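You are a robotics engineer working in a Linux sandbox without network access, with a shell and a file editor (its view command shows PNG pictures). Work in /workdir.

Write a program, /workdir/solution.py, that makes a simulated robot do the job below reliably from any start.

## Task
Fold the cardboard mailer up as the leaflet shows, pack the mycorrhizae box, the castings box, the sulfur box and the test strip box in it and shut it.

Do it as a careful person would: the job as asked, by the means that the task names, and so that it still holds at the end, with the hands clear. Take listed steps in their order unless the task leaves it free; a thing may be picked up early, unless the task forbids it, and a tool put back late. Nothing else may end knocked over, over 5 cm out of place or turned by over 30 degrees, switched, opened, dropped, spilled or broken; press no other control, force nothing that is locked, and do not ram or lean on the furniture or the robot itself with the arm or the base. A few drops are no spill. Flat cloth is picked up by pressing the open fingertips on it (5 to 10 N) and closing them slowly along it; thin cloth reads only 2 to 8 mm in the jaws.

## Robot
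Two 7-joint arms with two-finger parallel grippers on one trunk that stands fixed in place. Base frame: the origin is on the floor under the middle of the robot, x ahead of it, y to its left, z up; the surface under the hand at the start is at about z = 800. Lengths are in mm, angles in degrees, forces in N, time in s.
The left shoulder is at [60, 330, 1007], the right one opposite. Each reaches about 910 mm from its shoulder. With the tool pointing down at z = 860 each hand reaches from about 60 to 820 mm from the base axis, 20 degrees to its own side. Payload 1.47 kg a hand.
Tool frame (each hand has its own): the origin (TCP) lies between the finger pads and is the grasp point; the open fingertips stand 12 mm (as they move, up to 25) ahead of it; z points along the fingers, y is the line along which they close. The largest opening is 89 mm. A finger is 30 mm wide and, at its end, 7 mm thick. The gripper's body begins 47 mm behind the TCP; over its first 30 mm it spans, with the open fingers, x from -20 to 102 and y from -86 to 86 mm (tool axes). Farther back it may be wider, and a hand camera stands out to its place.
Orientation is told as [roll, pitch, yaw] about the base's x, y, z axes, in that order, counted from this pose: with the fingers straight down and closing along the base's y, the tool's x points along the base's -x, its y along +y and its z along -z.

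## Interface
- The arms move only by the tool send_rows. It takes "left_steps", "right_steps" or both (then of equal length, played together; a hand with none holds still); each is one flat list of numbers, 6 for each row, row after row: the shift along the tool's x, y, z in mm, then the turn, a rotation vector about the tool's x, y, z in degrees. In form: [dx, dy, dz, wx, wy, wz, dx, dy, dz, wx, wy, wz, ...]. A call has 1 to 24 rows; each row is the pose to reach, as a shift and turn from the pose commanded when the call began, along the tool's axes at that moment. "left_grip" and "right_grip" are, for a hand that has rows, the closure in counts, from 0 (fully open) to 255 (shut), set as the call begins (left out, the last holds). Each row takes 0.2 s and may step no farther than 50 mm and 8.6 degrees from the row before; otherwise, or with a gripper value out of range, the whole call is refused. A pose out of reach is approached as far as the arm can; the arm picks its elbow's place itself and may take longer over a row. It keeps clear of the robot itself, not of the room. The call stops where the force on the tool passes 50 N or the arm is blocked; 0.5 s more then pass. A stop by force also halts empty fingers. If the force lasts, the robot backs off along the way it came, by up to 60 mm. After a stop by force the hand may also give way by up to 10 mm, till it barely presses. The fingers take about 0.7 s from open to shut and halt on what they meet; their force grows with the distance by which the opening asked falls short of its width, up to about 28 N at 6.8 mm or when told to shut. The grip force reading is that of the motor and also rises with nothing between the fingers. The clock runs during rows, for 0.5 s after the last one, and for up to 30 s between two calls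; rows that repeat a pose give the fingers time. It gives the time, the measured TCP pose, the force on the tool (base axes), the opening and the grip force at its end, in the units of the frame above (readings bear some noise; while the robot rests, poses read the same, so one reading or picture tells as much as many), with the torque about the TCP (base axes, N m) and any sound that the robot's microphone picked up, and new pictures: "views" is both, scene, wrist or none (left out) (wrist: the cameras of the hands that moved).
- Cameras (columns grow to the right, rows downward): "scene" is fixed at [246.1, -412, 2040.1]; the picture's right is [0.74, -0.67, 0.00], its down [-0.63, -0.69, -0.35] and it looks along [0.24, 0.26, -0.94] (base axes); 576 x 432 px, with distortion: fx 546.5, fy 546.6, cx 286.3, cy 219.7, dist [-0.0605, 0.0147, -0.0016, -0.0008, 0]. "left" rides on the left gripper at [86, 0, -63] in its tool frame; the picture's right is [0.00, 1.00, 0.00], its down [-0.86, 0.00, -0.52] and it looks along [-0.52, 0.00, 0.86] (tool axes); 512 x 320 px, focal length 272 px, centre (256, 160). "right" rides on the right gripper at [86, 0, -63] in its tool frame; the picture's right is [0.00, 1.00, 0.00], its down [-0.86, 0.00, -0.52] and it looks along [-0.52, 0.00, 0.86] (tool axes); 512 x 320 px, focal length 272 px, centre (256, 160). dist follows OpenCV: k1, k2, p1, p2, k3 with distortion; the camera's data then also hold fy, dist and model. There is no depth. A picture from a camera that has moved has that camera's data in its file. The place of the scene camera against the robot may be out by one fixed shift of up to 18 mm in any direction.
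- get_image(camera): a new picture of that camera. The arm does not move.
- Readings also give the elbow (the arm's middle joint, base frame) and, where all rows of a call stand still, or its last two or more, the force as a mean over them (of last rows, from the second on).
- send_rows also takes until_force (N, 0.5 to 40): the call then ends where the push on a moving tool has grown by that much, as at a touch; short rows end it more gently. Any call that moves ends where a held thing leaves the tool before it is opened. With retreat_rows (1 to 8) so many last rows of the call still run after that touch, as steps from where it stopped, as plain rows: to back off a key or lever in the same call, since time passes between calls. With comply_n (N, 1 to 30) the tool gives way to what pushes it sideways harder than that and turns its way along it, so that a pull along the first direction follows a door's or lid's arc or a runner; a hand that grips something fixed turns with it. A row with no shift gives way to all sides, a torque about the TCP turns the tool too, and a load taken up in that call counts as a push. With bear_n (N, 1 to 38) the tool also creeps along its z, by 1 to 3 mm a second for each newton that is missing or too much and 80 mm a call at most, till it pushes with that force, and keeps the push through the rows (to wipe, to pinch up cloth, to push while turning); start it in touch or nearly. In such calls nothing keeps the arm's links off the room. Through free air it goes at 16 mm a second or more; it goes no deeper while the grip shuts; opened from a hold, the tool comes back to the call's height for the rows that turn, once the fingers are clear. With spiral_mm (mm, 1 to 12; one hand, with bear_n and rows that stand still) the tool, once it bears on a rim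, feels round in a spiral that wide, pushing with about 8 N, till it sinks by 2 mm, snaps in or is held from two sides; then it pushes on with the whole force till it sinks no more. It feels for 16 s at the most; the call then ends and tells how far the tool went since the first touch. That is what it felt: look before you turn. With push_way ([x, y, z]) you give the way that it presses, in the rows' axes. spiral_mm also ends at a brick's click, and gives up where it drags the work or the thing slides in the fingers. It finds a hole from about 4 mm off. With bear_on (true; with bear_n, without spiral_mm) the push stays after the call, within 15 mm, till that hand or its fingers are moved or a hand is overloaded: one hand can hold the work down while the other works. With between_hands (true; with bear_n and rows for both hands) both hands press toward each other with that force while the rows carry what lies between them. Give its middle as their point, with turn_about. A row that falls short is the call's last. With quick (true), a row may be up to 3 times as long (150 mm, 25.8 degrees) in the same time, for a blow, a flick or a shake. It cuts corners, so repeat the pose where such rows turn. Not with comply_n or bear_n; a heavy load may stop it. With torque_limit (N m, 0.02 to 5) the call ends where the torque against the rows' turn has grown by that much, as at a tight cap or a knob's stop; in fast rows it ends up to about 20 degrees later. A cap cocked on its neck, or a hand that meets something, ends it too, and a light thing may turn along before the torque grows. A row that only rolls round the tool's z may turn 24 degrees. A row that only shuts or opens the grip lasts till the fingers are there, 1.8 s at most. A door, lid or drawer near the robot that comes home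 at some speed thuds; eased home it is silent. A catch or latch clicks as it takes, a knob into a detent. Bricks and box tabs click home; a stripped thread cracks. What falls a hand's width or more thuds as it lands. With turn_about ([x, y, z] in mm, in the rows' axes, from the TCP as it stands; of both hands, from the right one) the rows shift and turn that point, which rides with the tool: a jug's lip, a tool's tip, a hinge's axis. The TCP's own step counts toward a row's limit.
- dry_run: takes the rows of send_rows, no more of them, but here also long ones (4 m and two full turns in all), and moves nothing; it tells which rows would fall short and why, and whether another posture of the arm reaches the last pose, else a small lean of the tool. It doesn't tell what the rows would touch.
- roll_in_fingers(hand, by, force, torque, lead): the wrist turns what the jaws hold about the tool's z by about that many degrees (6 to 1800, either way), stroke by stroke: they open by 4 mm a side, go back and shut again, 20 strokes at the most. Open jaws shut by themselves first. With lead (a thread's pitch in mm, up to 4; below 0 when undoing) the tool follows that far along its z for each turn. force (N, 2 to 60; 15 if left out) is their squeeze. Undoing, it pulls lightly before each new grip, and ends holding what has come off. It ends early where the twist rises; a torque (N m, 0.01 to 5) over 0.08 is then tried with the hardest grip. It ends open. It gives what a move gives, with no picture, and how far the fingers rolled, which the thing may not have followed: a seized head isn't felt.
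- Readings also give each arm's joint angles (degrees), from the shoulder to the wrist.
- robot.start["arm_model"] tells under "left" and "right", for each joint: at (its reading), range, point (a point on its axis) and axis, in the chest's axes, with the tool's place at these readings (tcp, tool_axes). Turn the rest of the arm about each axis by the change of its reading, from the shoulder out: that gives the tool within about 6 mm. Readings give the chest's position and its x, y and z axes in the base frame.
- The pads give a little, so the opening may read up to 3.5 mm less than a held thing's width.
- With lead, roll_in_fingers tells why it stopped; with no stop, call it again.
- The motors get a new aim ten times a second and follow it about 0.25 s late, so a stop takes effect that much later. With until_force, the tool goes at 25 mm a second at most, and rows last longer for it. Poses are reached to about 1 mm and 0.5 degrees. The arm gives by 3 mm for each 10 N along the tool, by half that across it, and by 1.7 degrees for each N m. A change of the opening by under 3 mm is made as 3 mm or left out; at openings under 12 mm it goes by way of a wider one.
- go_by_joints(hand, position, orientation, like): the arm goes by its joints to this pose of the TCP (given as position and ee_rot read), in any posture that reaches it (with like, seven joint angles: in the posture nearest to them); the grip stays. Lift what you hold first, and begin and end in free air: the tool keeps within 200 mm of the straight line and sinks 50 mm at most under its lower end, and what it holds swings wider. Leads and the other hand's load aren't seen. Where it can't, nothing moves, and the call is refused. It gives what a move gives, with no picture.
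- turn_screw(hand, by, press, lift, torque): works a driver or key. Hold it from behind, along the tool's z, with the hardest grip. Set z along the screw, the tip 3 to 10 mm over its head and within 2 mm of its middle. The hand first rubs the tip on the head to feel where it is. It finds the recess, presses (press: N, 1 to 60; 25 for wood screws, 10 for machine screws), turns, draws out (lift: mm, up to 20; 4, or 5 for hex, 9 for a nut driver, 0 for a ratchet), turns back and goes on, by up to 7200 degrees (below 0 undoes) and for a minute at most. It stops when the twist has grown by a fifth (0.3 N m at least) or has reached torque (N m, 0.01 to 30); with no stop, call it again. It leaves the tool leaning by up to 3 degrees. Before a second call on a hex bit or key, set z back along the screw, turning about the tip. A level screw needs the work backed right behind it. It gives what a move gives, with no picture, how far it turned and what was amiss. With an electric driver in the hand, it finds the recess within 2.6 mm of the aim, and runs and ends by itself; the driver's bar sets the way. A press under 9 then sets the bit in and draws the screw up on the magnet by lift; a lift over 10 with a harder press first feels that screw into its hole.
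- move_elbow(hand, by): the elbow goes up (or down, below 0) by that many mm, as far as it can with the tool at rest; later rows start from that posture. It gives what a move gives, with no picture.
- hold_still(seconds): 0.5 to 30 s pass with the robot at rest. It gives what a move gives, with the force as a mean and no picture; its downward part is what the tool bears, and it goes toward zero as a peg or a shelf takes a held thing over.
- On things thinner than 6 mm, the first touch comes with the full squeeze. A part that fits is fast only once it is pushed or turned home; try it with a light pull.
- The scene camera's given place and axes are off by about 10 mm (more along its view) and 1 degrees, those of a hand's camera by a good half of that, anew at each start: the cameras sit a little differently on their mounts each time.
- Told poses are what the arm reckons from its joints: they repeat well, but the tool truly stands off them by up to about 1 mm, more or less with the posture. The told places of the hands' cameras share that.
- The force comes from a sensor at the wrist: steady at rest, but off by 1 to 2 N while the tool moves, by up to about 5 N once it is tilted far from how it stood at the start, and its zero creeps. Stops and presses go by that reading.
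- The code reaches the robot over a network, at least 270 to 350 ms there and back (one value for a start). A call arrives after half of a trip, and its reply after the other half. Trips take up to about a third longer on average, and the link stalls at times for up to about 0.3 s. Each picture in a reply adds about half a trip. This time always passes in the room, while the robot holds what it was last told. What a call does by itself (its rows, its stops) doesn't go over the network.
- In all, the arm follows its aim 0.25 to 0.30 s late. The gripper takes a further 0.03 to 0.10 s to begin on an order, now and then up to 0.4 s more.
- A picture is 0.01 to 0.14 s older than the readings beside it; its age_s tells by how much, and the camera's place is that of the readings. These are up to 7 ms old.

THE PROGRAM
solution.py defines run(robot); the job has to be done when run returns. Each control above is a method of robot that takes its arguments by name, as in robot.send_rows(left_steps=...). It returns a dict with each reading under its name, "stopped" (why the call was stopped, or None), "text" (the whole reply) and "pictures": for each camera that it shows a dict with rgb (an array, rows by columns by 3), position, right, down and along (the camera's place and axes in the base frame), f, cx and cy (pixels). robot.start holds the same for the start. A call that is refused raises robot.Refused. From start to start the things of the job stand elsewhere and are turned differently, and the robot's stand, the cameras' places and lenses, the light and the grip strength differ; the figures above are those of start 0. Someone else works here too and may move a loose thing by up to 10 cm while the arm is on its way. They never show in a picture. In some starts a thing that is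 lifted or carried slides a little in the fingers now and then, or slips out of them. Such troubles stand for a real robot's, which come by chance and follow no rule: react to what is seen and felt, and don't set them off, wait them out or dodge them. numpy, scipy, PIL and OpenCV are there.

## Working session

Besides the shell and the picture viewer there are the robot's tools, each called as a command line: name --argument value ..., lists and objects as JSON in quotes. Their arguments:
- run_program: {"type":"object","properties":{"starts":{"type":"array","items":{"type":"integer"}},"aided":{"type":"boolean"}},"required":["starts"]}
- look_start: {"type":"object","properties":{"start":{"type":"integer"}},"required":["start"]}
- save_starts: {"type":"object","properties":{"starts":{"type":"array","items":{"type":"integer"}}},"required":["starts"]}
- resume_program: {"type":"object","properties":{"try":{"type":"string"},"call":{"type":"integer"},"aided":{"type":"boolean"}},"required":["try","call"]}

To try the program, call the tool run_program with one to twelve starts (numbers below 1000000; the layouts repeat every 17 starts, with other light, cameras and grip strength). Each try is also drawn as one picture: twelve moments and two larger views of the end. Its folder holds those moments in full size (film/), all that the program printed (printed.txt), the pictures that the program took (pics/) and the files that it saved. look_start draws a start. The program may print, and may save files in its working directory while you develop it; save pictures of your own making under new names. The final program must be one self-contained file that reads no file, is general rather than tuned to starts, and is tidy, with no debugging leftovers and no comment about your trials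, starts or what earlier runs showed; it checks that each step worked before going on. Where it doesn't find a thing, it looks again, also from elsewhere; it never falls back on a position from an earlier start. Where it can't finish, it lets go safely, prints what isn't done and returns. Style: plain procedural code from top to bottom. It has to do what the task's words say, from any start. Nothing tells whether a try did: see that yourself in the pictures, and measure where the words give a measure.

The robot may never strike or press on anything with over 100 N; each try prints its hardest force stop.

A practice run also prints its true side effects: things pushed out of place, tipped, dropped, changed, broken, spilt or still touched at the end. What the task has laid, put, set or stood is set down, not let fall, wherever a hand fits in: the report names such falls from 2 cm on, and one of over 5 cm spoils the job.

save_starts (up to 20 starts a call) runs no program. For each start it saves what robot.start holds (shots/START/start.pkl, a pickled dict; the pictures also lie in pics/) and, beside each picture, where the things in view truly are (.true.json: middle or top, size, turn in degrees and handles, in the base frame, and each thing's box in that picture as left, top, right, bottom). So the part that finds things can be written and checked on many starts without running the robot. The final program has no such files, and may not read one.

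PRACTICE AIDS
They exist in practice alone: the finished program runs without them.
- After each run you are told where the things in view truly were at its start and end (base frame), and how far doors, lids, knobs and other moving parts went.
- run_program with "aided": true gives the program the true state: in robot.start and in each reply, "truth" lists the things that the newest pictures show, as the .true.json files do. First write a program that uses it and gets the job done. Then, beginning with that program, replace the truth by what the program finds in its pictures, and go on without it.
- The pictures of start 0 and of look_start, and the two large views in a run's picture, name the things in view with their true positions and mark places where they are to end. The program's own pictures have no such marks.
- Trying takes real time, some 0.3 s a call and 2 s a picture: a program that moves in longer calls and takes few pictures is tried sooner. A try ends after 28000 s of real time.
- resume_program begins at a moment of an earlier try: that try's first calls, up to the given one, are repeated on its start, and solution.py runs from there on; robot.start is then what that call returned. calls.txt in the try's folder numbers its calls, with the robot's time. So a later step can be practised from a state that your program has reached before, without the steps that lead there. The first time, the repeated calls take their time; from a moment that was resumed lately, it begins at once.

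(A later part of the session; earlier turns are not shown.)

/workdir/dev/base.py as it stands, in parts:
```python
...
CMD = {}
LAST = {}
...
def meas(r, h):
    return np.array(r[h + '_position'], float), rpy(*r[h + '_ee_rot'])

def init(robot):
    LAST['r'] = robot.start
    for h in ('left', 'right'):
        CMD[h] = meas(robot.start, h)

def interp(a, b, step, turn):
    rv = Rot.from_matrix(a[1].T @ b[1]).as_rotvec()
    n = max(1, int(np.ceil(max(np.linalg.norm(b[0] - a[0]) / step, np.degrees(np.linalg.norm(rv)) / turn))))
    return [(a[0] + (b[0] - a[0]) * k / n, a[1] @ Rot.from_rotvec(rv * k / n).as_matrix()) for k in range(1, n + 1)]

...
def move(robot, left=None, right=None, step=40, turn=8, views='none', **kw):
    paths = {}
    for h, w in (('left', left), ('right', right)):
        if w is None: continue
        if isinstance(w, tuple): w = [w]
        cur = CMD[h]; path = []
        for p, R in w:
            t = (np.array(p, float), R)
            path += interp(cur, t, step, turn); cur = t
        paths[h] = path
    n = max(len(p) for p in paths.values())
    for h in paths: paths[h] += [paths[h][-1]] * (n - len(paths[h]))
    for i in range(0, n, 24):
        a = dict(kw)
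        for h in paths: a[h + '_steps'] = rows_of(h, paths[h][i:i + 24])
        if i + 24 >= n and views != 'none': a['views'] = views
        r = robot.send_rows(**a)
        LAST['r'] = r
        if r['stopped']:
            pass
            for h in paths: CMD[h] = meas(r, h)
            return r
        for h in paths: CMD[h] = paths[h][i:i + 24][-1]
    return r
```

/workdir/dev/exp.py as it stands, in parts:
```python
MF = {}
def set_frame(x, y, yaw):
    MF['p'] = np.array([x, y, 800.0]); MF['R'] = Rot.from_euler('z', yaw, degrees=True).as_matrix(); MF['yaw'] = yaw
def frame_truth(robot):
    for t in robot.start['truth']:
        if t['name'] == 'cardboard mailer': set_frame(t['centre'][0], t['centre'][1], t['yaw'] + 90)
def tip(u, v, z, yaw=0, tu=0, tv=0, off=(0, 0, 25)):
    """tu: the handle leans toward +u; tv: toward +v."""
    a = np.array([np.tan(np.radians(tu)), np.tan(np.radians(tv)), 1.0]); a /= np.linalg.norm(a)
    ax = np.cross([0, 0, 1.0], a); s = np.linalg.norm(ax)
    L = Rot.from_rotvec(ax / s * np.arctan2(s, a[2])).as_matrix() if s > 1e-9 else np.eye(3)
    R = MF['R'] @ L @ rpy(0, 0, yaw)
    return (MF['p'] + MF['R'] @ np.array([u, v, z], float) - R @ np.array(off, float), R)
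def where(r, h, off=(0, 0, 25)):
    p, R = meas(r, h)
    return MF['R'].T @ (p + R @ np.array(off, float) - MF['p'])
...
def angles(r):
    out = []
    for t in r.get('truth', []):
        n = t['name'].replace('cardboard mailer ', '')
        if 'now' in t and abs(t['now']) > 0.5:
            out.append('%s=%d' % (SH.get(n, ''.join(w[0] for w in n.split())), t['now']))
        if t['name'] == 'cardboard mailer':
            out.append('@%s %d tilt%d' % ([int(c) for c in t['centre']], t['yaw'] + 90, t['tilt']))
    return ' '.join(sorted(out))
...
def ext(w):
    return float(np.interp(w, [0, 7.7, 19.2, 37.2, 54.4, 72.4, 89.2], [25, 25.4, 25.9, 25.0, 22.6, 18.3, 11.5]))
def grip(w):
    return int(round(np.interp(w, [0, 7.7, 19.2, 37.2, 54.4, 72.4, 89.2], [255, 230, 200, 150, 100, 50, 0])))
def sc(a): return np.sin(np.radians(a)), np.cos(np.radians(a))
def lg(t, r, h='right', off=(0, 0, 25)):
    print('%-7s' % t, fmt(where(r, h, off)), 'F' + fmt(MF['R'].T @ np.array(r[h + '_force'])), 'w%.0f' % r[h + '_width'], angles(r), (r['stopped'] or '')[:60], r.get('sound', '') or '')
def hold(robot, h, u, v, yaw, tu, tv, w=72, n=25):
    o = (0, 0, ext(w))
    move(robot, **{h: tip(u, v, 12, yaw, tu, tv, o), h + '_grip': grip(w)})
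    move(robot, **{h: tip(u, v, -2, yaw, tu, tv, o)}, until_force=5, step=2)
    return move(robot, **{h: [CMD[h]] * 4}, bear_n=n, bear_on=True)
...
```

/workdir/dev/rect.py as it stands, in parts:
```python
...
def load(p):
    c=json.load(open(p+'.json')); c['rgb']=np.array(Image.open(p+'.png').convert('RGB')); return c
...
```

run_program --starts '[13]' --aided true

```text
start 13: the program ran to its end; ended at 71 s after 25 calls; force stops 0; side effects: kit box is still touched; picture: runs/019_start13/film.png
truly, at the start (base frame, mm): cardboard mailer middle [532.0, -6.0, 801.0], turned -90.0 degrees; mycorrhizae box middle [448.0, 248.0, 810.0], turned -4.0 degrees; cardboard mailer inside top [536.0, -6.0, 803.0], turned -90.0 degrees; castings box middle [564.0, 258.0, 810.0], turned -18.0 degrees; sulfur box middle [454.0, -289.0, 810.0], turned -6.0 degrees; test strip box middle [548.0, -291.0, 810.0], turned 0.0 degrees; cardboard mailer right front ear middle [454.0, -112.0, 801.0], turned to -0.0 degrees (shut 90.0, open 0.0); cardboard mailer front wall middle [454.0, -5.0, 801.0], turned to 0.0 degrees (shut 90.0, open 0.0); cardboard mailer right outer wall middle [531.0, -121.0, 801.0], turned to -0.0 degrees (shut 90.0, open 0.0); cardboard mailer right wall top middle [531.0, -151.0, 801.0], turned to -0.0 degrees (shut 90.0, open 0.0); cardboard mailer right inner wall middle [530.0, -180.0, 801.0], turned to -0.0 degrees (shut 90.0, open 0.0); cardboard mailer left front ear middle [456.0, 102.0, 801.0], turned to -0.0 degrees (shut 90.0, open 0.0); cardboard mailer right back ear middle [607.0, -114.0, 801.0], turned to 0.0 degrees (shut 90.0, open 0.0); cardboard mailer left inner wall middle [533.0, 168.0, 801.0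], turned to -0.0 degrees (shut 90.0, open 0.0); cardboard mailer left wall top middle [533.0, 139.0, 801.0], turned to -0.0 degrees (shut 90.0, open 0.0); cardboard mailer left outer wall middle [533.0, 109.0, 801.0], turned to -0.0 degrees (shut 90.0, open 0.0)
truly, at the end (base frame, mm): cardboard mailer middle [532.0, -7.0, 801.0], turned -91.0 degrees; mycorrhizae box middle [448.0, 248.0, 810.0], turned -4.0 degrees; cardboard mailer inside top [536.0, -7.0, 803.0], turned -91.0 degrees; castings box middle [564.0, 258.0, 810.0], turned -18.0 degrees; sulfur box middle [454.0, -289.0, 810.0], turned -6.0 degrees; test strip box middle [548.0, -291.0, 810.0], turned 0.0 degrees; cardboard mailer front wall middle [454.0, -5.0, 802.0], turned to 0.0 degrees (shut 90.0, open 0.0); cardboard mailer back wall middle [610.0, -8.0, 802.0], turned to 0.5 degrees (shut 90.0, open 0.0); cardboard mailer left outer wall middle [534.0, 108.0, 802.0], turned to 0.1 degrees (shut 90.0, open 0.0); cardboard mailer right outer wall middle [530.0, -122.0, 802.0], turned to 0.0 degrees (shut 90.0, open 0.0); cardboard mailer left front ear middle [457.0, 102.0, 802.0], turned to 0.0 degrees (shut 90.0, open 0.0); cardboard mailer right front ear middle [454.0, -113.0, 802.0], turned to 0.0 degrees (shut 90.0, open 0.0); cardboard mailer left back ear middle [610.0, 99.0, 802.0], turned to 0.0 degrees (shut 90.0, open 0.0); cardboard mailer right back ear middle [607.0, -115.0, 802.0], turned to 0.0 degrees (shut 90.0, open 0.0); cardboard mailer left wall top middle [534.0, 138.0, 802.0], turned to 0.0 degrees (shut 90.0, open 0.0); cardboard mailer right wall top middle [530.0, -151.0, 802.0], turned to -0.0 degrees (shut 90.0, open 0.0)
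truly, parts that move: cardboard mailer right front ear turns from 90 (shut) to 0 (open) degrees: -0 at the start, -0 to -0 on the way, 0 at the end; cardboard mailer front wall turns from 90 (shut) to 0 (open) degrees: 0 at the start, 0 to 0 on the way, 0 at the end; cardboard mailer right outer wall turns from 90 (shut) to 0 (open) degrees: -0 at the start, -0 to -0 on the way, 0 at the end; cardboard mailer right wall top turns from 90 (shut) to 0 (open) degrees: -0 at the start, -0 to -0 on the way, -0 at the end; cardboard mailer right inner wall turns from 90 (shut) to 0 (open) degrees: -0 at the start, -0 to -0 on the way, -0 at the end; cardboard mailer left front ear turns from 90 (shut) to 0 (open) degrees: -0 at the start, -0 to -0 on the way, 0 at the end; cardboard mailer right back ear turns from 90 (shut) to 0 (open) degrees: 0 at the start, 0 to 0 on the way, 0 at the end; cardboard mailer left inner wall turns from 90 (shut) to 0 (open) degrees: -0 at the start, -0 to -0 on the way, -0 at the end
table   (-108.5,-29.2,0.8) F(0.1,0.3,2.0) w44 @[532, -6, 801] 0 tilt0  
pre     (-103.6,-28.8,0.4) F(-10.8,-1.0,6.3) w46 @[532, -6, 801] 0 tilt0  
arc     (-60.4,-29.7,41.1) F(-0.3,0.1,0.0) w44 @[532, -6, 801] 0 tilt0  
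off     (-125.1,-29.1,59.7) F(0.0,0.3,0.2) w44 @[532, -6, 801] 0 tilt0  
off     (-125.2,-29.5,24.2) F(-0.2,0.3,0.4) w0 @[532, -6, 801] 0 tilt0  
push    (-22.0,-28.9,28.4) F(0.0,0.0,0.2) w0 @[532, -6, 801] 0 tilt0  
rel     (-100.2,-149.1,129.6) F(-0.1,-0.1,0.3) w0 @[532, -6, 801] 0 tilt0  
table   (192.2,-100.2,1.3) F(-0.3,0.1,-0.2) w45 @[533, -6, 801] 0 tilt0  
pre     (186.2,-102.8,4.1) F(10.1,-1.4,0.3) w47 @[532, -7, 801] -1 tilt0 B=0 LID=1  
arc     (143.0,-100.3,92.8) F(0.0,-0.4,-0.4) w45 @[532, -7, 801] -1 tilt0 LID=5 rlw=0  
arc     (51.5,-100.2,115.3) F(0.0,-0.2,0.0) w45 @[532, -7, 801] -1 tilt0  
arc     (2.8,-100.3,104.7) F(-0.1,-0.3,0.2) w45 @[532, -7, 801] -1 tilt0  
rel     (104.3,-99.6,114.2) F(0.1,0.0,0.1) w45 @[532, -7, 801] -1 tilt0 rlw=0  
rel     (99.3,-199.2,131.6) F(-0.1,-0.3,-0.6) w45 @[532, -7, 801] -1 tilt0
```

```bash
cd /workdir; sed -i "s/out.append('%s=%d' % (SH.get(n, ''.join(w\[0\] for w in n.split())), t\['now'\]))/out.append('%s=%g' % (SH.get(n, ''.join(w[0] for w in n.split())), round(t['now'], 1)))/" dev/exp.py; cat > dev/e2.py <<'E'
def run(robot):
    init(robot); frame_truth(robot)
    o = (0, 0, ext(72)); w = 45; oa = (0, -w / 2, ext(w)); Y = -90
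    r = move(robot, left=tip(15, 60, 150, 90), right=tip(-125, -100, 100, -60), left_grip=grip(72), right_grip=grip(w))
    r = move(robot, left=tip(10, -10, 60, 180, 25, 0, o), right=tip(-112, -30, 60, Y, -6, 0, oa))
    hold(robot, 'left', 10, -10, 180, 25, 0, n=36)
    # friction of the tip on the card's top
    r = move(robot, right=tip(-80, -50, 8, Y, -6, 0, oa))
    r = move(robot, right=tip(-80, -50, 1, Y, -6, 0, oa), step=2); lg('press', r, off=oa)
    for k in (4, 8, 12, 16):
        r = move(robot, right=tip(-80, -50 + k, 1, Y, -6, 0, oa), step=1); lg('drag', r, off=oa)
    r = move(robot, right=[tip(-80, -34, 10, Y, -6, 0, oa), tip(-112, -30, 10, Y, -6, 0, oa)])
    for pre in (8, 12):
        r = move(robot, right=tip(-108, -30, -0.5, Y, -6, 0, oa), step=3); lg('table', r, off=oa)
        rad = 53 - pre
        arc = lambda a: tip(-52 - rad * np.cos(np.radians(a)), -30, -0.5 + rad * np.sin(np.radians(a)), Y, -6, 0, oa)
        r = move(robot, right=arc(0), step=3); lg('pre', r, off=oa)
        for a in (6, 10, 14):
            r = move(robot, right=arc(a), step=2); lg('a%d' % a, r, off=oa)
            r = robot.hold_still(seconds=4); lg('  wait', r, off=oa)
        r = move(robot, right=tip(-112, -30, 14, Y, -6, 0, oa), step=5); lg('off', r, off=oa)
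    r = move(robot, right=tip(-108, -30, -0.5, Y, -6, 0, oa), step=3); lg('table', r, off=oa)
    try:
        way = CMD['right'][1].T @ MF['R'] @ np.array([1., 0, 0])
        r = move(robot, right=[CMD['right']] * 8, bear_n=15, push_way=[float(x) for x in way]); lg('bear', r, off=oa); print(r['text'][-300:])
    except robot.Refused as e: print(e)
E
cat dev/base.py dev/exp.py dev/e2.py > solution.py
```

```text
(no output)
```

run_program --starts '[13]' --aided true

```text
start 13: the program ran to its end; ended at 78 s after 32 calls; force stops 0; side effects: kit box is still touched; kit box front is still touched; picture: runs/020_start13/film.png
truly, at the start (base frame, mm): cardboard mailer middle [532.0, -6.0, 801.0], turned -90.0 degrees; mycorrhizae box middle [448.0, 248.0, 810.0], turned -4.0 degrees; cardboard mailer inside top [536.0, -6.0, 803.0], turned -90.0 degrees; castings box middle [564.0, 258.0, 810.0], turned -18.0 degrees; sulfur box middle [454.0, -289.0, 810.0], turned -6.0 degrees; test strip box middle [548.0, -291.0, 810.0], turned 0.0 degrees; cardboard mailer right front ear middle [454.0, -112.0, 801.0], turned to -0.0 degrees (shut 90.0, open 0.0); cardboard mailer front wall middle [454.0, -5.0, 801.0], turned to 0.0 degrees (shut 90.0, open 0.0); cardboard mailer right outer wall middle [531.0, -121.0, 801.0], turned to -0.0 degrees (shut 90.0, open 0.0); cardboard mailer right wall top middle [531.0, -151.0, 801.0], turned to -0.0 degrees (shut 90.0, open 0.0); cardboard mailer right inner wall middle [530.0, -180.0, 801.0], turned to -0.0 degrees (shut 90.0, open 0.0); cardboard mailer left front ear middle [456.0, 102.0, 801.0], turned to -0.0 degrees (shut 90.0, open 0.0); cardboard mailer right back ear middle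 [607.0, -114.0, 801.0], turned to 0.0 degrees (shut 90.0, open 0.0); cardboard mailer left inner wall middle [533.0, 168.0, 801.0], turned to -0.0 degrees (shut 90.0, open 0.0); cardboard mailer left wall top middle [533.0, 139.0, 801.0], turned to -0.0 degrees (shut 90.0, open 0.0); cardboard mailer left outer wall middle [533.0, 109.0, 801.0], turned to -0.0 degrees (shut 90.0, open 0.0)
truly, at the end (base frame, mm): cardboard mailer middle [532.0, -6.0, 801.0], turned -90.0 degrees; mycorrhizae box middle [448.0, 248.0, 810.0], turned -4.0 degrees; cardboard mailer inside top [536.0, -6.0, 803.0], turned -90.0 degrees; castings box middle [564.0, 258.0, 810.0], turned -18.0 degrees; sulfur box middle [454.0, -289.0, 810.0], turned -6.0 degrees; test strip box middle [548.0, -291.0, 810.0], turned 0.0 degrees; cardboard mailer front wall middle [455.0, -6.0, 802.0], turned to 0.0 degrees (shut 90.0, open 0.0); cardboard mailer back wall middle [610.0, -7.0, 801.0], turned to 0.0 degrees (shut 90.0, open 0.0); cardboard mailer right front ear middle [455.0, -113.0, 802.0], turned to 0.0 degrees (shut 90.0, open 0.0); cardboard mailer right outer wall middle [532.0, -121.0, 801.0], turned to 0.0 degrees (shut 90.0, open 0.0); cardboard mailer right back ear middle [608.0, -114.0, 801.0], turned to 0.0 degrees (shut 90.0, open 0.0); cardboard mailer left outer wall middle [533.0, 109.0, 801.0], turned to 0.0 degrees (shut 90.0, open 0.0); cardboard mailer left back ear middle [610.0, 101.0, 801.0], turned to 0.0 degrees (shut 90.0, open 0.0); cardboard mailer right wall top middle [531.0, -151.0, 802.0], turned to -0.0 degrees (shut 90.0, open 0.0); cardboard mailer left front ear middle [456.0, 101.0, 802.0], turned to 0.0 degrees (shut 90.0, open 0.0); cardboard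 mailer lid middle [687.0, -7.0, 801.0], turned to -0.0 degrees (shut 90.0, open 0.0)
truly, parts that move: cardboard mailer right front ear turns from 90 (shut) to 0 (open) degrees: -0 at the start, -0 to -0 on the way, 0 at the end; cardboard mailer front wall turns from 90 (shut) to 0 (open) degrees: 0 at the start, 0 to 7.3 on the way, 0 at the end; cardboard mailer right outer wall turns from 90 (shut) to 0 (open) degrees: -0 at the start, -0 to -0 on the way, 0 at the end; cardboard mailer right wall top turns from 90 (shut) to 0 (open) degrees: -0 at the start, -0 to -0 on the way, -0 at the end; cardboard mailer right inner wall turns from 90 (shut) to 0 (open) degrees: -0 at the start, -0 to -0 on the way, -0 at the end; cardboard mailer left front ear turns from 90 (shut) to 0 (open) degrees: -0 at the start, -0 to -0 on the way, 0 at the end; cardboard mailer right back ear turns from 90 (shut) to 0 (open) degrees: 0 at the start, 0 to 0 on the way, 0 at the end; cardboard mailer left inner wall turns from 90 (shut) to 0 (open) degrees: -0 at the start, -0 to -0 on the way, -0 at the end
press   (-80.3,-49.6,3.4) F(-1.1,-1.2,4.6) w45 @[532, -6, 801] 0 tilt0  
drag    (-79.9,-46.6,3.2) F(-0.1,-2.8,4.6) w44 @[532, -6, 801] -1 tilt0  
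drag    (-79.8,-42.6,3.0) F(-0.8,-3.1,5.4) w45 @[532, -6, 801] -1 tilt0  
drag    (-80.0,-38.4,2.8) F(-0.9,-3.5,5.4) w45 @[532, -6, 801] -1 tilt0  
drag    (-80.3,-33.8,2.8) F(0.0,-2.1,3.0) w44 @[532, -6, 801] -1 tilt0  
table   (-109.2,-29.4,0.7) F(-1.1,0.3,2.8) w44 @[532, -6, 801] -1 tilt0  
pre     (-103.5,-29.1,0.5) F(-11.1,-1.8,6.2) w46 @[532, -6, 801] -1 tilt0  
a6      (-103.6,-29.3,1.5) F(-10.3,0.0,-0.4) w46 @[532, -6, 801] -1 tilt0 F=1.1  
  wait  (-103.5,-29.4,1.4) F(-9.7,-0.2,-0.5) w46 @[532, -6, 801] 0 tilt0 F=1.1  
a10     (-103.4,-29.3,3.6) F(-9.3,0.3,-0.7) w46 @[532, -6, 801] 0 tilt0 F=3.3  
  wait  (-103.3,-29.5,3.7) F(-9.4,0.4,-0.7) w46 @[532, -6, 801] 0 tilt0 F=3.4  
a14     (-103.0,-29.3,7.3) F(-10.0,1.2,-1.5) w46 @[532, -6, 801] 0 tilt0 F=7.3  
  wait  (-102.9,-29.5,7.3) F(-9.7,0.2,-0.6) w46 @[532, -6, 801] 0 tilt0 F=7.3  
off     (-112.7,-29.3,14.1) F(0.1,-0.1,-0.3) w44 @[532, -6, 801] 0 tilt0  
table   (-108.4,-29.4,0.6) F(-0.4,-1.1,3.2) w44 @[532, -6, 801] 0 tilt0  
pre     (-102.9,-29.2,0.4) F(-16.7,-4.8,8.9) w48 @[532, -6, 801] 0 tilt0  
a6      (-103.2,-29.2,0.5) F(-15.0,-2.5,2.1) w47 @[532, -6, 801] 0 tilt0  
  wait  (-103.1,-29.2,0.5) F(-14.9,-2.9,2.1) w47 @[532, -6, 801] 0 tilt0  
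a10     (-102.8,-29.3,2.6) F(-15.0,-1.0,-0.3) w47 @[532, -6, 801] 0 tilt0 F=2.3  
  wait  (-102.7,-29.4,2.6) F(-14.8,-1.0,-0.2) w47 @[532, -6, 801] 0 tilt0 F=2.3  
a14     (-102.2,-29.4,5.2) F(-14.8,-1.1,0.0) w47 @[532, -6, 801] 0 tilt0 F=5.3  
  wait  (-102.1,-29.5,5.3) F(-14.9,-1.2,-0.5) w47 @[532, -6, 801] 0 tilt0 F=5.4  
off     (-112.6,-30.0,13.9) F(0.4,-0.1,0.0) w44 @[532, -6, 801] 0 tilt0  
table   (-109.1,-29.2,0.8) F(-1.7,-0.9,3.4) w45 @[532, -6, 801] 0 tilt0  
bear    (-102.3,-29.2,0.5) F(-15.4,-3.7,8.2) w48 @[532, -6, 801] 0 tilt0  
: 47.6
right_grip_force: 8.4
right_joint angles: [46.4, 13.6, -8.6, 126.7, -1.6, 36.3, -51.1]
right_elbow: [147.9, -248.9, 1280.1]
right joints allow a turn about the tool's z of: [270.0, -130.0]
chest position: [-0.9, 0.2, 1007.1]
chest axes: [[1.0, 0.0, 0.001], [0.0, 1.0, 0.0], [-0.001, 0.0, 1.0]]
```

```bash
cd /workdir; cat > dev/model.py <<'E'
# kinematic model of mailer + gripper for clearance checks (mailer frame, table at z=0)
import numpy as np, cv2
from scipy.spatial.transform import Rotation as Rot
from scipy.spatial import cKDTree
def arcpts():
    return [(105.5, 77), (108, 85), (113, 93), (121, 101), (131, 109), (140, 114), (148, 118)]
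def panels():
    P = {}
    P['base'] = (None, None, None, [(-51.6, -88.3), (51.5, -88.3), (51.5, 88.3), (-51.6, 88.3)])
    P['F'] = ('base', (-51.6, 0), (0, 1, 0), [(-51.6, -85), (-104.7, -85), (-104.7, 85), (-51.6, 85)])
    P['B'] = ('base', (51.5, 0), (0, -1, 0), [(51.5, -85), (104.6, -85), (104.6, 85), (51.5, 85)])
    P['LID'] = ('B', (104.6, 0), (0, -1, 0), [(104.6, -77), (203.8, -77), (203.8, 77), (104.6, 77)])
    P['TUCK'] = ('LID', (203.8, 0), (0, -1, 0), [(203.8, -71), (238, -71), (250, -59), (250, 59), (238, 71), (203.8, 71)])
    for s, n in ((1, 'l'), (-1, 'r')):
        ax = (s, 0, 0); m = lambda q: [(a, s * b) for a, b in q]
        ear = [(53.5, 85), (53.5, 127), (57, 131), (87, 131), (101, 100), (101, 85)]
        P[n + 'fe'] = ('F', (0, s * 85), ax, m([(-a, b) for a, b in ear]))
        P[n + 'be'] = ('B', (0, s * 85), ax, m(ear))
        P[n + 'ow'] = ('base', (0, s * 88.3), ax, m([(-52.5, 88.3), (52.5, 88.3), (52.5, 141.3), (-52.5, 141.3)]))
        P[n + 'wt'] = (n + 'ow', (0, s * 141.3), ax, m([(-49, 141.3), (49, 141.3), (49, 148), (-49, 148)]))
        P[n + 'iw'] = (n + 'wt', (0, s * 148), ax, m([(-49, 148), (49, 148), (46.5, 198.5), (-46.5, 198.5)]))
        P[n + 'lw'] = ('LID', (0, s * 77), ax, m(arcpts() + [(180, 118), (196, 77)]))
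    return P
PAN = panels()
def frames(ang):
    T = {}
    for n, (par, piv, ax, poly) in PAN.items():
        if par is None: T[n] = (np.eye(3), np.zeros(3)); continue
        R = Rot.from_rotvec(np.array(ax) * np.radians(ang.get(n, 0))).as_matrix(); c = np.array([piv[0], piv[1], 1.5])
        Rp, tp = T[par]; T[n] = (Rp @ R, Rp @ (c - R @ c) + tp)
    return T
def box(x, y, z, d=3.0):
    g = [np.linspace(a, b, max(2, int(abs(b - a) / d) + 1)) for a, b in (x, y, z)]
    G = np.stack(np.meshgrid(*g, indexing='ij'), -1)
    m = np.ones(G.shape[:3], bool); m[1:-1, 1:-1, 1:-1] = False
    return G[m]
def ext(w): return float(np.interp(w, [0, 7.7, 19.2, 37.2, 54.4, 72.4, 89.2], [25, 25.4, 25.9, 25.0, 22.6, 18.3, 11.5]))
_G = {}
def gripper(w):
    w = round(w)
    if w in _G: return _G[w]
    e = ext(w); parts = {}
    for s, n in ((1, '+'), (-1, '-')):
        f = np.vstack([box((-15, 15), (w / 2, w / 2 + 7), (e - 39, e), 2), box((-8, 8), (w / 2 + 7, w / 2 + 13), (e - 39, e - 9), 2)])
        ky, kz = 54 + 32 * w / 89, -37 - 28 * w / 89
        a = np.array([0, w / 2 + 13, e - 30]); b = np.array([0, ky, kz]); c = np.array([0, 52, -85]); d = np.array([0, w / 2 + 4, e - 42]); g = np.array([0, 20, -50])
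        k = np.vstack([np.linspace(p, q, 20) + [x, 0, 0] for x in (-8, 0, 8) for p, q in ((a, b), (b, c), (d, g))])
        parts['fing' + n] = f * [1, s, 1]; parts['knuck' + n] = k * [1, s, 1]
    B = box((-1, 1), (-52, 52), (-155, -47), 0.25 * 16); B = np.vstack([B + [0, 0, 0], box((-1, 1), (-52, 52), (-155, -47), 4)])
    zs = np.arange(-155, -46, 4.); out = []
    for z in zs:
        hx = np.interp(z, [-155, -47], [38, 24]); out.append(box((-hx, hx), (-52, 52), (z, z + .1), 4) if z > -50 else np.vstack([box((-hx, hx), (y, y + .1), (z, z + .1), 4) for y in (-52, 52)] + [box((x, x + .1), (-52, 52), (z, z + .1), 4) for x in (-hx, hx)]))
    parts['body'] = np.vstack(out)
    parts['xbox'] = box((-58, -35), (-20, 20), (-125, -85), 4)
    parts['cam'] = np.vstack([box((75, 112), (-15, 15), (-98, -63), 4), box((24, 75), (-8, 8), (-98, -80), 4)])
    t = np.radians(np.arange(0, 360, 8)); parts['wrist'] = np.vstack([np.stack([46 * np.cos(t), 46 * np.sin(t), t * 0 + z], 1) for z in np.arange(-290, -150, 6.)])
    _G[w] = parts; return parts
def pdist(pts, poly):
    q = np.array(poly, float); p = pts[:, :2]; d = np.full(len(p), 1e9); ins = np.zeros(len(p), bool)
    for a, b in zip(q, np.roll(q, -1, 0)):
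        t = np.clip((p - a) @ (b - a) / ((b - a) @ (b - a)), 0, 1); d = np.minimum(d, np.linalg.norm(p - a - t[:, None] * (b - a), axis=1))
        if a[1] != b[1]: ins ^= ((a[1] > p[:, 1]) != (b[1] > p[:, 1])) & (p[:, 0] < a[0] + (p[:, 1] - a[1]) * (b[0] - a[0]) / (b[1] - a[1]))
    d[ins] = 0; h = np.abs(pts[:, 2] - 1.5) - 1.5
    return np.where(d > 0, np.hypot(d, np.maximum(h, 0)), h)
def clear(pose, w, ang, other=None, lim=10):
    p, R = pose; p = p - [0, 0, 800]; T = frames(ang); res = []
    for gn, G in gripper(w).items():
        W = G @ R.T + p
        res.append((W[:, 2].min(), gn, 'table'))
        if W[np.abs(W[:, 1]) > 215, 2].size: res.append((W[np.abs(W[:, 1]) > 215, 2].min() - 20, gn, 'boxes'))
        for n, (Rp, tp) in T.items(): res.append((pdist((W - tp) @ Rp, PAN[n][3]).min(), gn, n))
        if other:
            for on, O in gripper(other[1]).items():
                res.append((cKDTree(O @ other[0][1].T + other[0][0] - [0, 0, 800]).query(W, distance_upper_bound=60)[0].min() - 2, gn, 'H.' + on))
    return ' '.join('%s/%s=%.0f' % (g, n, d) for d, g, n in sorted(res) if d < lim)
E
cat > dev/c1.py <<'E'
import sys; sys.path.insert(0,'dev')
exec(open('dev/base.py').read()+open('dev/exp.py').read())
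from model import clear
set_frame(0,0,0)
def earpose(s,e,th,al,rho=30,rt=18,yaw=None):
    # s side (+1 left), e end (+1 back)
    sw,cw=sc(th); er=np.array([e*cw,0,sw]); en=np.array([-e*sw,0,cw]); eo=np.array([0,s,0.])
    sa,ca=sc(al); d=ca*eo+sa*en; n=-sa*eo+ca*en
    gap=1.5+7*abs(ca)+15*abs(sa)*0.77
    p=np.array([e*51.5,s*85,1.5])+rho*d-gap*n+rt*er
    tu=np.interp(al,[0,90,150],[90-th,0,-10 if e>0 else 10])*e
    return tip(*p,s*90,tu,s*np.interp(al,[0,90,150],[45,40,30]))
H=(tip(0,30,3,270,0,20,(0,0,ext(50))),50)
print('H',clear(*H,dict(F=70,B=60,LID=19)))
for e in (-1,1):
  for al in (-15,0,30,60,90,120,150,165):
    th=70 if e<0 else 60
    print(e,al,clear(earpose(-1,e,th,al),0,dict(F=70,B=60,LID=19,rfe=max(al,0) if e<0 else 80,rbe=max(al,0) if e>0 else 0),H))
E
python3 dev/c1.py
```

```text
H fing-/table=-2 fing+/table=-2 fing+/base=-1 fing-/base=-1 knuck+/LID=9 knuck-/F=9
-1 -15 fing-/table=0 fing+/table=2 fing+/rfe=3 knuck+/rfe=6
-1 0 fing+/rfe=-1 fing-/table=3 fing-/rfe=5 fing+/table=5 fing+/row=6 knuck+/rfe=7
-1 30 fing+/rfe=-1 fing-/rfe=4 fing+/row=7 fing-/row=7 fing-/table=8 fing+/table=9
-1 60 fing+/rfe=-1 fing-/rfe=2
-1 90 fing+/rfe=0 fing-/rfe=0
-1 120 fing-/rfe=1 fing+/rfe=4
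-1 150 fing-/rfe=1 fing+/rfe=7 knuck-/F=7 knuck-/rfe=8
-1 165 knuck-/F=-1 fing-/rfe=-1 knuck-/rfe=0 fing-/F=5 fing+/rfe=8
1 -15 fing+/table=-5 fing-/table=-2 fing-/rbe=3 knuck-/rbe=6
1 0 fing-/rbe=-1 fing+/table=0 fing-/table=3 fing+/rbe=4 cam/rlw=6 knuck-/rbe=7 fing-/row=7
1 30 fing-/rbe=-1 fing+/rbe=3 fing-/row=7 fing+/row=7 fing+/table=7 cam/rlw=8 fing-/table=9 knuck-/rbe=10
1 60 fing-/rbe=-1 fing+/rbe=2
1 90 fing-/rbe=0 fing+/rbe=0 body/rlw=8
1 120 fing+/rbe=2 knuck+/rlw=4 fing-/rbe=5 body/rlw=9
1 150 knuck+/rlw=2 fing+/rbe=4 body/rlw=6 fing-/rbe=9
1 165 knuck+/rlw=-1 body/rlw=-1 fing+/rbe=4 body/LID=4 knuck+/LID=5 fing+/B=7 fing-/rbe=9
```

```bash
cd /workdir; cat > dev/e1.py <<'E'
def settle(h): CMD[h] = meas(LAST['r'], h)
def trick(robot, h, edge, out, rad, pre, yaw, fs, top, w=45, lean2=30):
    """edge: (u,v) of the contact; out: outward normal; fold direction is the axis nearest to out"""
    oa = (0, fs * w / 2, ext(w)); out = np.array(out, float)
    d = np.array([np.sign(out[0]), 0.]) if abs(out[0]) > abs(out[1]) else np.array([0., np.sign(out[1])])
    def at(q, z, lean=6): return tip(q[0], q[1], z, yaw, lean * out[0], lean * out[1], oa)
    e = np.array(edge, float)
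    move(robot, **{h: [at(e + 5 * out, 60), at(e + 5 * out, 8)], h + '_grip': grip(w)}); settle(h)
    r = move(robot, **{h: at(e + 5 * out, -1.0)}, step=3); lg('table', r, h, oa)
    def arc(a):
        s, c = sc(a); return at(e - d * rad + d * (rad - pre) * c, -1.0 + (rad - pre) * s, np.interp(a, [30, 70], [6, lean2]))
    r = move(robot, **{h: arc(0)}, step=3); lg('pre', r, h, oa)
    r = move(robot, **{h: [arc(a) for a in range(4, 25, 4)]}); lg('arc', r, h, oa)
    r = move(robot, **{h: [arc(a) for a in range(30, top + 1, 5)]}); lg('arc', r, h, oa)
    q = where(r, h, oa)
    r = move(robot, **{h: at(e + 8 * out, q[2], np.interp(top, [30, 70], [6, lean2]))}, step=8); lg('off', r, h, oa)
    return r

def front(robot):
    o = (0, 0, ext(72))
    r = move(robot, left=tip(15, 60, 150, 90), right=tip(-125, -160, 150, -100), left_grip=grip(72), right_grip=grip(45))
    r = move(robot, left=tip(10, 0, 60, 180, 20, 0, o), right=tip(-125, -160, 150, -270))
    hold(robot, 'left', 10, 0, 180, 20, 0, n=36)
    trick(robot, 'right', (-104.8, -30), (-1, 0), 53, 13, -270, 1, 75)
    r = move(robot, right=tip(-125, -30, 25, -270, -40), right_grip=255, step=8); lg('off', r)
    def push(a, rr=40, gap=8.5):
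        s, c = sc(a)
        return tip(-52 - rr * c - gap * s, -30, 1.5 + rr * s - gap * c, -270, -np.interp(a, [30, 90, 140], [40, 40, 30]))
    r = move(robot, right=[push(b) for b in range(30, 151, 10)]); lg('push', r)
    r = move(robot, right=[push(b) for b in range(140, 49, -10)] + [tip(-120, -30, 60, -270, -40), tip(-100, -150, 130, -270)], views='both'); lg('rel', r)

def back(robot):
    w = 45; oa = (0, -w / 2, ext(w)); o = (0, 0, ext(72))
    r = move(robot, left=[tip(10, 0, 100, 180, 20, 0, o), tip(0, 60, 130, 90), tip(-15, -10, 90, 0, -15, 0, o)], right=tip(0, -220, 130, -280), right_grip=grip(w))
    settle('left')
    hold(robot, 'left', -15, -10, 0, -15, 0, n=30)
    trick(robot, 'right', (187, -100), (0.93, -0.365), 82.5, 9, -291, -1, 45, lean2=6)
    r = move(robot, right=tip(195, -100, 10, -291, 22, -8, oa), step=10)
    def arc(a):
        s, c = sc(a); rad = np.interp(a, [0, 45, 90], [130, 128, 110])
        l = np.interp(a, [20, 70], [22, 6])
        return tip(51.5 + rad * c, -100, rad * s, -291, l, -8, oa)
    r = move(robot, right=[arc(a) for a in range(5, 46, 5)]); lg('arc', r, off=oa)
    r = move(robot, right=[arc(a) for a in range(50, 91, 5)]); lg('arc', r, off=oa)
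    r = move(robot, right=[arc(a) for a in range(95, 121, 5)], views='both'); lg('arc', r, off=oa)
    r = move(robot, right=[arc(a) for a in range(115, 54, -5)]); lg('rel', r, off=oa)
    r = move(robot, right=tip(115, -200, 130, -291, 5.6, -2.2, oa), views='both'); lg('rel', r, off=oa)

def run(robot):
    init(robot); frame_truth(robot)
    front(robot); back(robot)
E
cat dev/base.py dev/exp.py dev/e1.py > solution.py
```

```text
(no output)
```

run_program --starts '[1]' --aided true

```text
start 1: the program ran to its end; ended at 74 s after 34 calls; force stops 0; side effects: kit box is still touched; picture: runs/021_start1/film.png
truly, at the start (base frame, mm): cardboard mailer middle [483.0, 23.0, 801.0], turned -92.0 degrees; mycorrhizae box middle [392.0, 236.0, 810.0], turned -5.0 degrees; cardboard mailer inside top [487.0, 23.0, 803.0], turned -92.0 degrees; castings box middle [505.0, 274.0, 810.0], turned -9.0 degrees; sulfur box middle [423.0, -293.0, 810.0], turned 5.0 degrees; test strip box middle [541.0, -293.0, 810.0], turned -26.0 degrees; cardboard mailer left front ear middle [410.0, 133.0, 801.0], turned to -0.0 degrees (shut 90.0, open 0.0); cardboard mailer left inner wall middle [490.0, 197.0, 801.0], turned to -0.0 degrees (shut 90.0, open 0.0); cardboard mailer left wall top middle [488.0, 168.0, 801.0], turned to -0.0 degrees (shut 90.0, open 0.0); cardboard mailer left outer wall middle [487.0, 138.0, 801.0], turned to -0.0 degrees (shut 90.0, open 0.0); cardboard mailer right front ear middle [402.0, -81.0, 801.0], turned to -0.0 degrees (shut 90.0, open 0.0); cardboard mailer right wall top middle [477.0, -122.0, 801.0], turned to -0.0 degrees (shut 90.0, open 0.0); cardboard mailer right inner wall middle [476.0, -151.0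, 801.0], turned to -0.0 degrees (shut 90.0, open 0.0); cardboard mailer right outer wall middle [478.0, -92.0, 801.0], turned to -0.0 degrees (shut 90.0, open 0.0); cardboard mailer left back ear middle [564.0, 127.0, 801.0], turned to 0.0 degrees (shut 90.0, open 0.0); cardboard mailer front wall middle [405.0, 26.0, 801.0], turned to 0.0 degrees (shut 90.0, open 0.0)
truly, at the end (base frame, mm): cardboard mailer middle [483.0, 23.0, 801.0], turned -92.0 degrees; mycorrhizae box middle [392.0, 236.0, 810.0], turned -5.0 degrees; cardboard mailer inside top [487.0, 23.0, 803.0], turned -92.0 degrees; castings box middle [505.0, 274.0, 810.0], turned -9.0 degrees; sulfur box middle [423.0, -293.0, 810.0], turned 5.0 degrees; test strip box middle [541.0, -293.0, 810.0], turned -26.0 degrees; cardboard mailer front wall middle [405.0, 26.0, 802.0], turned to 0.0 degrees (shut 90.0, open 0.0); cardboard mailer back wall middle [561.0, 20.0, 802.0], turned to 0.0 degrees (shut 90.0, open 0.0); cardboard mailer left outer wall middle [487.0, 138.0, 802.0], turned to 0.0 degrees (shut 90.0, open 0.0); cardboard mailer right outer wall middle [478.0, -92.0, 802.0], turned to 0.0 degrees (shut 90.0, open 0.0); cardboard mailer left front ear middle [411.0, 133.0, 802.0], turned to 0.0 degrees (shut 90.0, open 0.0); cardboard mailer right front ear middle [402.0, -81.0, 802.0], turned to 0.0 degrees (shut 90.0, open 0.0); cardboard mailer left back ear middle [564.0, 127.0, 802.0], turned to 0.0 degrees (shut 90.0, open 0.0); cardboard mailer right back ear middle [555.0, -87.0, 802.0], turned to 0.0 degrees (shut 90.0, open 0.0); cardboard mailer left wall top middle [489.0, 167.0, 802.0], turned to -0.0 degrees (shut 90.0, open 0.0); cardboard mailer right wall top middle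 [477.0, -122.0, 802.0], turned to -0.0 degrees (shut 90.0, open 0.0)
truly, parts that move: cardboard mailer left front ear turns from 90 (shut) to 0 (open) degrees: -0 at the start, -0 to -0 on the way, 0 at the end; cardboard mailer left inner wall turns from 90 (shut) to 0 (open) degrees: -0 at the start, -0 to -0 on the way, -0 at the end; cardboard mailer left wall top turns from 90 (shut) to 0 (open) degrees: -0 at the start, -0 to -0 on the way, -0 at the end; cardboard mailer left outer wall turns from 90 (shut) to 0 (open) degrees: -0 at the start, -0 to -0 on the way, 0 at the end; cardboard mailer right front ear turns from 90 (shut) to 0 (open) degrees: -0 at the start, -0 to -0 on the way, 0 at the end; cardboard mailer right wall top turns from 90 (shut) to 0 (open) degrees: -0 at the start, -0 to -0 on the way, -0 at the end; cardboard mailer right inner wall turns from 90 (shut) to 0 (open) degrees: -0 at the start, -0 to -0 on the way, -0 at the end; cardboard mailer right outer wall turns from 90 (shut) to 0 (open) degrees: -0 at the start, -0 to -0 on the way, 0 at the end
table   (-120.5,-67.0,85.3) F(0.1,0.0,0.2) w45 @[483, 23, 801] -2 tilt0  
pre     (-103.2,-66.0,84.0) F(0.0,-0.1,0.0) w45 @[483, 23, 801] -2 tilt0  
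arc     (-99.1,-66.6,100.3) F(-0.4,0.3,0.0) w45 @[483, 23, 801] -2 tilt0  
arc     (-96.5,-66.6,104.6) F(0.1,0.0,-0.2) w45 @[483, 23, 801] -2 tilt0  
off     (-101.4,-66.7,127.2) F(0.2,0.1,0.1) w45 @[483, 23, 801] -2 tilt0  
off     (-78.8,-66.3,128.7) F(-0.2,0.3,0.1) w0 @[483, 23, 801] -2 tilt0  
push    (-40.4,-66.8,107.3) F(-0.0,0.1,0.0) w0 @[483, 23, 801] -2 tilt0  
rel     (-56.5,-66.5,128.2) F(-0.0,0.3,-0.1) w0 @[483, 23, 801] -2 tilt0  
table   (15.4,-102.9,142.5) F(0.2,0.7,-0.3) w45 @[483, 23, 801] -2 tilt0  
pre     (2.7,-104.8,138.9) F(0.1,0.2,-0.2) w45 @[483, 23, 801] -2 tilt0  
arc     (-12.1,-105.9,166.2) F(-0.0,0.4,-0.3) w45 @[483, 23, 801] -2 tilt0  
arc     (-32.4,-110.5,183.0) F(-0.2,0.2,0.1) w45 @[483, 23, 801] -2 tilt0  
off     (-34.1,-102.2,320.1) F(-0.0,0.4,-0.1) w45 @[483, 23, 801] -2 tilt0  
arc     (-70.1,-114.7,244.9) F(0.1,0.4,-0.3) w45 @[483, 23, 801] -2 tilt0  
arc     (-158.0,-139.5,233.9) F(0.3,0.3,-0.4) w45 @[483, 23, 801] -2 tilt0  
arc     (-202.5,-155.0,202.8) F(0.3,0.2,0.0) w45 @[483, 23, 801] -2 tilt0  
rel     (-91.2,-120.0,249.3) F(0.1,0.3,0.0) w45 @[483, 23, 801] -2 tilt0  
rel     (-82.0,-218.0,284.0) F(0.4,0.4,-0.5) w45 @[483, 23, 801] -2 tilt0
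```

```bash
cd /workdir; python3 - <<'E'
s=open('dev/base.py').read()
s=s.replace("""        if r['stopped']:
            pass
""","""        note = [l for l in r['text'].split('\\n') if l and not l.startswith(('t:', 'left_', 'right_', 'chest', 'left joints', 'right joints')) and 'changed by as much' not in l]
        if note: print('   NOTE', ' '.join(note)[:330], [r[h + '_joint angles'] for h in paths])
        if r['stopped']:
""")
open('dev/base.py','w').write(s)
s=open('dev/e1.py').read()
s=s.replace("def settle(h): CMD[h] = meas(LAST['r'], h)","""def settle(h):
    m = meas(LAST['r'], h)
    if np.linalg.norm(m[0] - CMD[h][0]) > 8: print(LAST['r']['text']); raise SystemExit
    CMD[h] = m""")
open('dev/e1.py','w').write(s)
E
cat dev/base.py dev/exp.py dev/e1.py > solution.py; python3 -c "
import pickle;d=pickle.load(open('shots/1/start.pkl','rb'))
for h in ('left','right'):
  for j in d['arm_model'][h]['joints'] if isinstance(d['arm_model'][h],dict) and 'joints' in d['arm_model'][h] else [d['arm_model'][h]]: print(h,j)
print([k for k in d])"
```

```text
left {'at': [84.79, -36.15, -47.92, 118.16, -26.02, 88.34, -136.04], 'range': [[-175.0, 175.0], [-116.0, 118.0], [-175.0, 175.0], [-3.0, 181.0], [-175.0, 175.0], [-95.0, 178.0], [-175.0, 175.0]], 'point': [[60.0, 330.0, 0.0], [60.0, 330.0, 0.0], [44.3, 502.1, 236.6], [85.7, 477.4, 257.3], [357.6, 263.0, 315.8], [357.6, 263.0, 315.8], [412.1, 210.6, 218.6]], 'axis': [[0.0, 0.0, -1.0], [0.9959, 0.0908, 0.0], [0.0536, -0.5875, -0.8074], [0.613, 0.6577, -0.4379], [-0.7203, 0.6929, 0.0325], [0.6933, 0.7206, 0.0007], [0.0021, -0.0029, 1.0]], 'slides': [False, False, False, False, False, False, False], 'tcp': [411.8, 211.0, 68.8], 'tool_axes': [[-1.0, -0.0012, 0.0021], [-0.0012, 1.0, 0.003], [-0.0021, 0.0029, -1.0]]}
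right {'at': [58.54, -21.33, -19.81, 114.04, -7.06, 86.14, -139.53], 'range': [[-175.0, 175.0], [-116.0, 118.0], [-175.0, 175.0], [-3.0, 181.0], [-175.0, 175.0], [-95.0, 178.0], [-175.0, 175.0]], 'point': [[60.0, -330.0, 0.0], [60.0, -330.0, 0.0], [4.4, -420.9, 272.9], [43.6, -390.9, 290.9], [313.7, -173.1, 344.7], [313.7, -173.1, 344.7], [371.5, -123.7, 247.7]], 'axis': [[0.0, 0.0, 1.0], [-0.853, 0.5219, 0.0], [-0.1898, -0.3103, 0.9315], [-0.6378, 0.7603, 0.1233], [0.7591, 0.6476, -0.067], [-0.649, 0.7608, 0.0006], [0.0, 0.0007, -1.0]], 'slides': [False, False, False, False, False, False, False], 'tcp': [371.5, -123.6, 97.9], 'tool_axes': [[-1.0, 0.0, 0.0], [0.0, 1.0, 0.0007], [0.0, 0.0007, -1.0]]}
['stopped', 'text', 't', 'left_position', 'left_ee_rot', 'left_force', 'left_wrist_torque', 'left_width', 'left_grip_force', 'left_joint angles', 'left_elbow', 'right_position', 'right_ee_rot', 'right_force', 'right_wrist_torque', 'right_width', 'right_grip_force', 'right_joint angles', 'right_elbow', 'chest position', 'chest axes', 'pictures', 'arm_model']
```

run_program --starts '[1]' --aided true

```text
start 1: the program ran to its end; ended at 16 s after 6 calls; force stops 0; side effects: kit box is still touched; picture: runs/022_start1/film.png
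truly, at the start (base frame, mm): cardboard mailer middle [483.0, 23.0, 801.0], turned -92.0 degrees; mycorrhizae box middle [392.0, 236.0, 810.0], turned -5.0 degrees; cardboard mailer inside top [487.0, 23.0, 803.0], turned -92.0 degrees; castings box middle [505.0, 274.0, 810.0], turned -9.0 degrees; sulfur box middle [423.0, -293.0, 810.0], turned 5.0 degrees; test strip box middle [541.0, -293.0, 810.0], turned -26.0 degrees; cardboard mailer left front ear middle [410.0, 133.0, 801.0], turned to -0.0 degrees (shut 90.0, open 0.0); cardboard mailer left inner wall middle [490.0, 197.0, 801.0], turned to -0.0 degrees (shut 90.0, open 0.0); cardboard mailer left wall top middle [488.0, 168.0, 801.0], turned to -0.0 degrees (shut 90.0, open 0.0); cardboard mailer left outer wall middle [487.0, 138.0, 801.0], turned to -0.0 degrees (shut 90.0, open 0.0); cardboard mailer right front ear middle [402.0, -81.0, 801.0], turned to -0.0 degrees (shut 90.0, open 0.0); cardboard mailer right wall top middle [477.0, -122.0, 801.0], turned to -0.0 degrees (shut 90.0, open 0.0); cardboard mailer right inner wall middle [476.0, -151.0, 801.0], turned to -0.0 degrees (shut 90.0, open 0.0); cardboard mailer right outer wall middle [478.0, -92.0, 801.0], turned to -0.0 degrees (shut 90.0, open 0.0); cardboard mailer left back ear middle [564.0, 127.0, 801.0], turned to 0.0 degrees (shut 90.0, open 0.0); cardboard mailer front wall middle [405.0, 26.0, 801.0], turned to 0.0 degrees (shut 90.0, open 0.0)
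truly, at the end (base frame, mm): cardboard mailer middle [483.0, 23.0, 801.0], turned -92.0 degrees; mycorrhizae box middle [392.0, 236.0, 810.0], turned -5.0 degrees; cardboard mailer inside top [487.0, 23.0, 803.0], turned -92.0 degrees; castings box middle [505.0, 274.0, 810.0], turned -9.0 degrees; sulfur box middle [423.0, -293.0, 810.0], turned 5.0 degrees; test strip box middle [541.0, -293.0, 810.0], turned -26.0 degrees; cardboard mailer back wall middle [561.0, 20.0, 801.0], turned to 0.0 degrees (shut 90.0, open 0.0); cardboard mailer front wall middle [405.0, 26.0, 801.0], turned to -0.0 degrees (shut 90.0, open 0.0); cardboard mailer right outer wall middle [478.0, -92.0, 801.0], turned to 0.0 degrees (shut 90.0, open 0.0); cardboard mailer left outer wall middle [487.0, 138.0, 801.0], turned to 0.0 degrees (shut 90.0, open 0.0); cardboard mailer right front ear middle [402.0, -81.0, 802.0], turned to 0.0 degrees (shut 90.0, open 0.0); cardboard mailer right back ear middle [555.0, -87.0, 801.0], turned to 0.0 degrees (shut 90.0, open 0.0); cardboard mailer left back ear middle [564.0, 127.0, 801.0], turned to 0.0 degrees (shut 90.0, open 0.0); cardboard mailer lid middle [637.0, 17.0, 801.0], turned to -0.0 degrees (shut 90.0, open 0.0); cardboard mailer left front ear middle [410.0, 133.0, 801.0], turned to 0.0 degrees (shut 90.0, open 0.0); cardboard mailer right wall top middle [477.0, -122.0, 802.0], turned to -0.0 degrees (shut 90.0, open 0.0)
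truly, parts that move: cardboard mailer left front ear turns from 90 (shut) to 0 (open) degrees: -0 at the start, -0 to -0 on the way, 0 at the end; cardboard mailer left inner wall turns from 90 (shut) to 0 (open) degrees: -0 at the start, -0 to -0 on the way, -0 at the end; cardboard mailer left wall top turns from 90 (shut) to 0 (open) degrees: -0 at the start, -0 to -0 on the way, -0 at the end; cardboard mailer left outer wall turns from 90 (shut) to 0 (open) degrees: -0 at the start, -0 to -0 on the way, 0 at the end; cardboard mailer right front ear turns from 90 (shut) to 0 (open) degrees: -0 at the start, -0 to -0 on the way, 0 at the end; cardboard mailer right wall top turns from 90 (shut) to 0 (open) degrees: -0 at the start, -0 to -0 on the way, -0 at the end; cardboard mailer right inner wall turns from 90 (shut) to 0 (open) degrees: -0 at the start, -0 to -0 on the way, -0 at the end; cardboard mailer right outer wall turns from 90 (shut) to 0 (open) degrees: -0 at the start, -0 to -0 on the way, 0 at the end
   NOTE right hand out of reach, approached as far as the arm can: row 4 (row 4: the arm would meet the other arm; short by 15.0 mm and 1.0 degrees) [[10.8, -6.4, 31.9, 133.5, 0.7, 48.7, 134.3]]
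t: 15.8
left_position: [497.7, 22.3, 823.0]
left_ee_rot: [-0.1, -18.2, 177.9]
left_force: [-2.8, 3.9, 37.1]
left_still pressing with: 36
left_wrist_torque: [0.39, -0.24, -0.09]
left_width: 74.9
left_grip_force: 17.2
left_joint angles: [70.7, 48.2, -53.8, 89.9, 43.4, 82.1, 4.3]
left_elbow: [179.0, 117.9, 1178.9]
right_position: [380.6, -41.0, 912.1]
right_ee_rot: [-4.4, -0.3, 87.8]
right_force: [0.1, 0.0, -0.2]
right_wrist_torque: [0.0, 0.03, 0.0]
right_width: 44.8
right_grip_force: 0.1
right_joint angles: [10.8, -6.4, 31.9, 133.5, 0.7, 48.7, 134.3]
right_elbow: [66.1, -301.1, 1303.0]
right hand out of reach, approached as far as the arm can: row 4 (row 4: the arm would meet the other arm; short by 15.0 mm and 1.0 degrees)
right joints allow a turn about the tool's z of: [40.0, -310.0]
chest position: [-0.8, -0.1, 1006.9]
chest axes: [[1.0, 0.0, 0.0007], [0.0, 1.0, -0.0001], [-0.0007, 0.0001, 1.0]]
```

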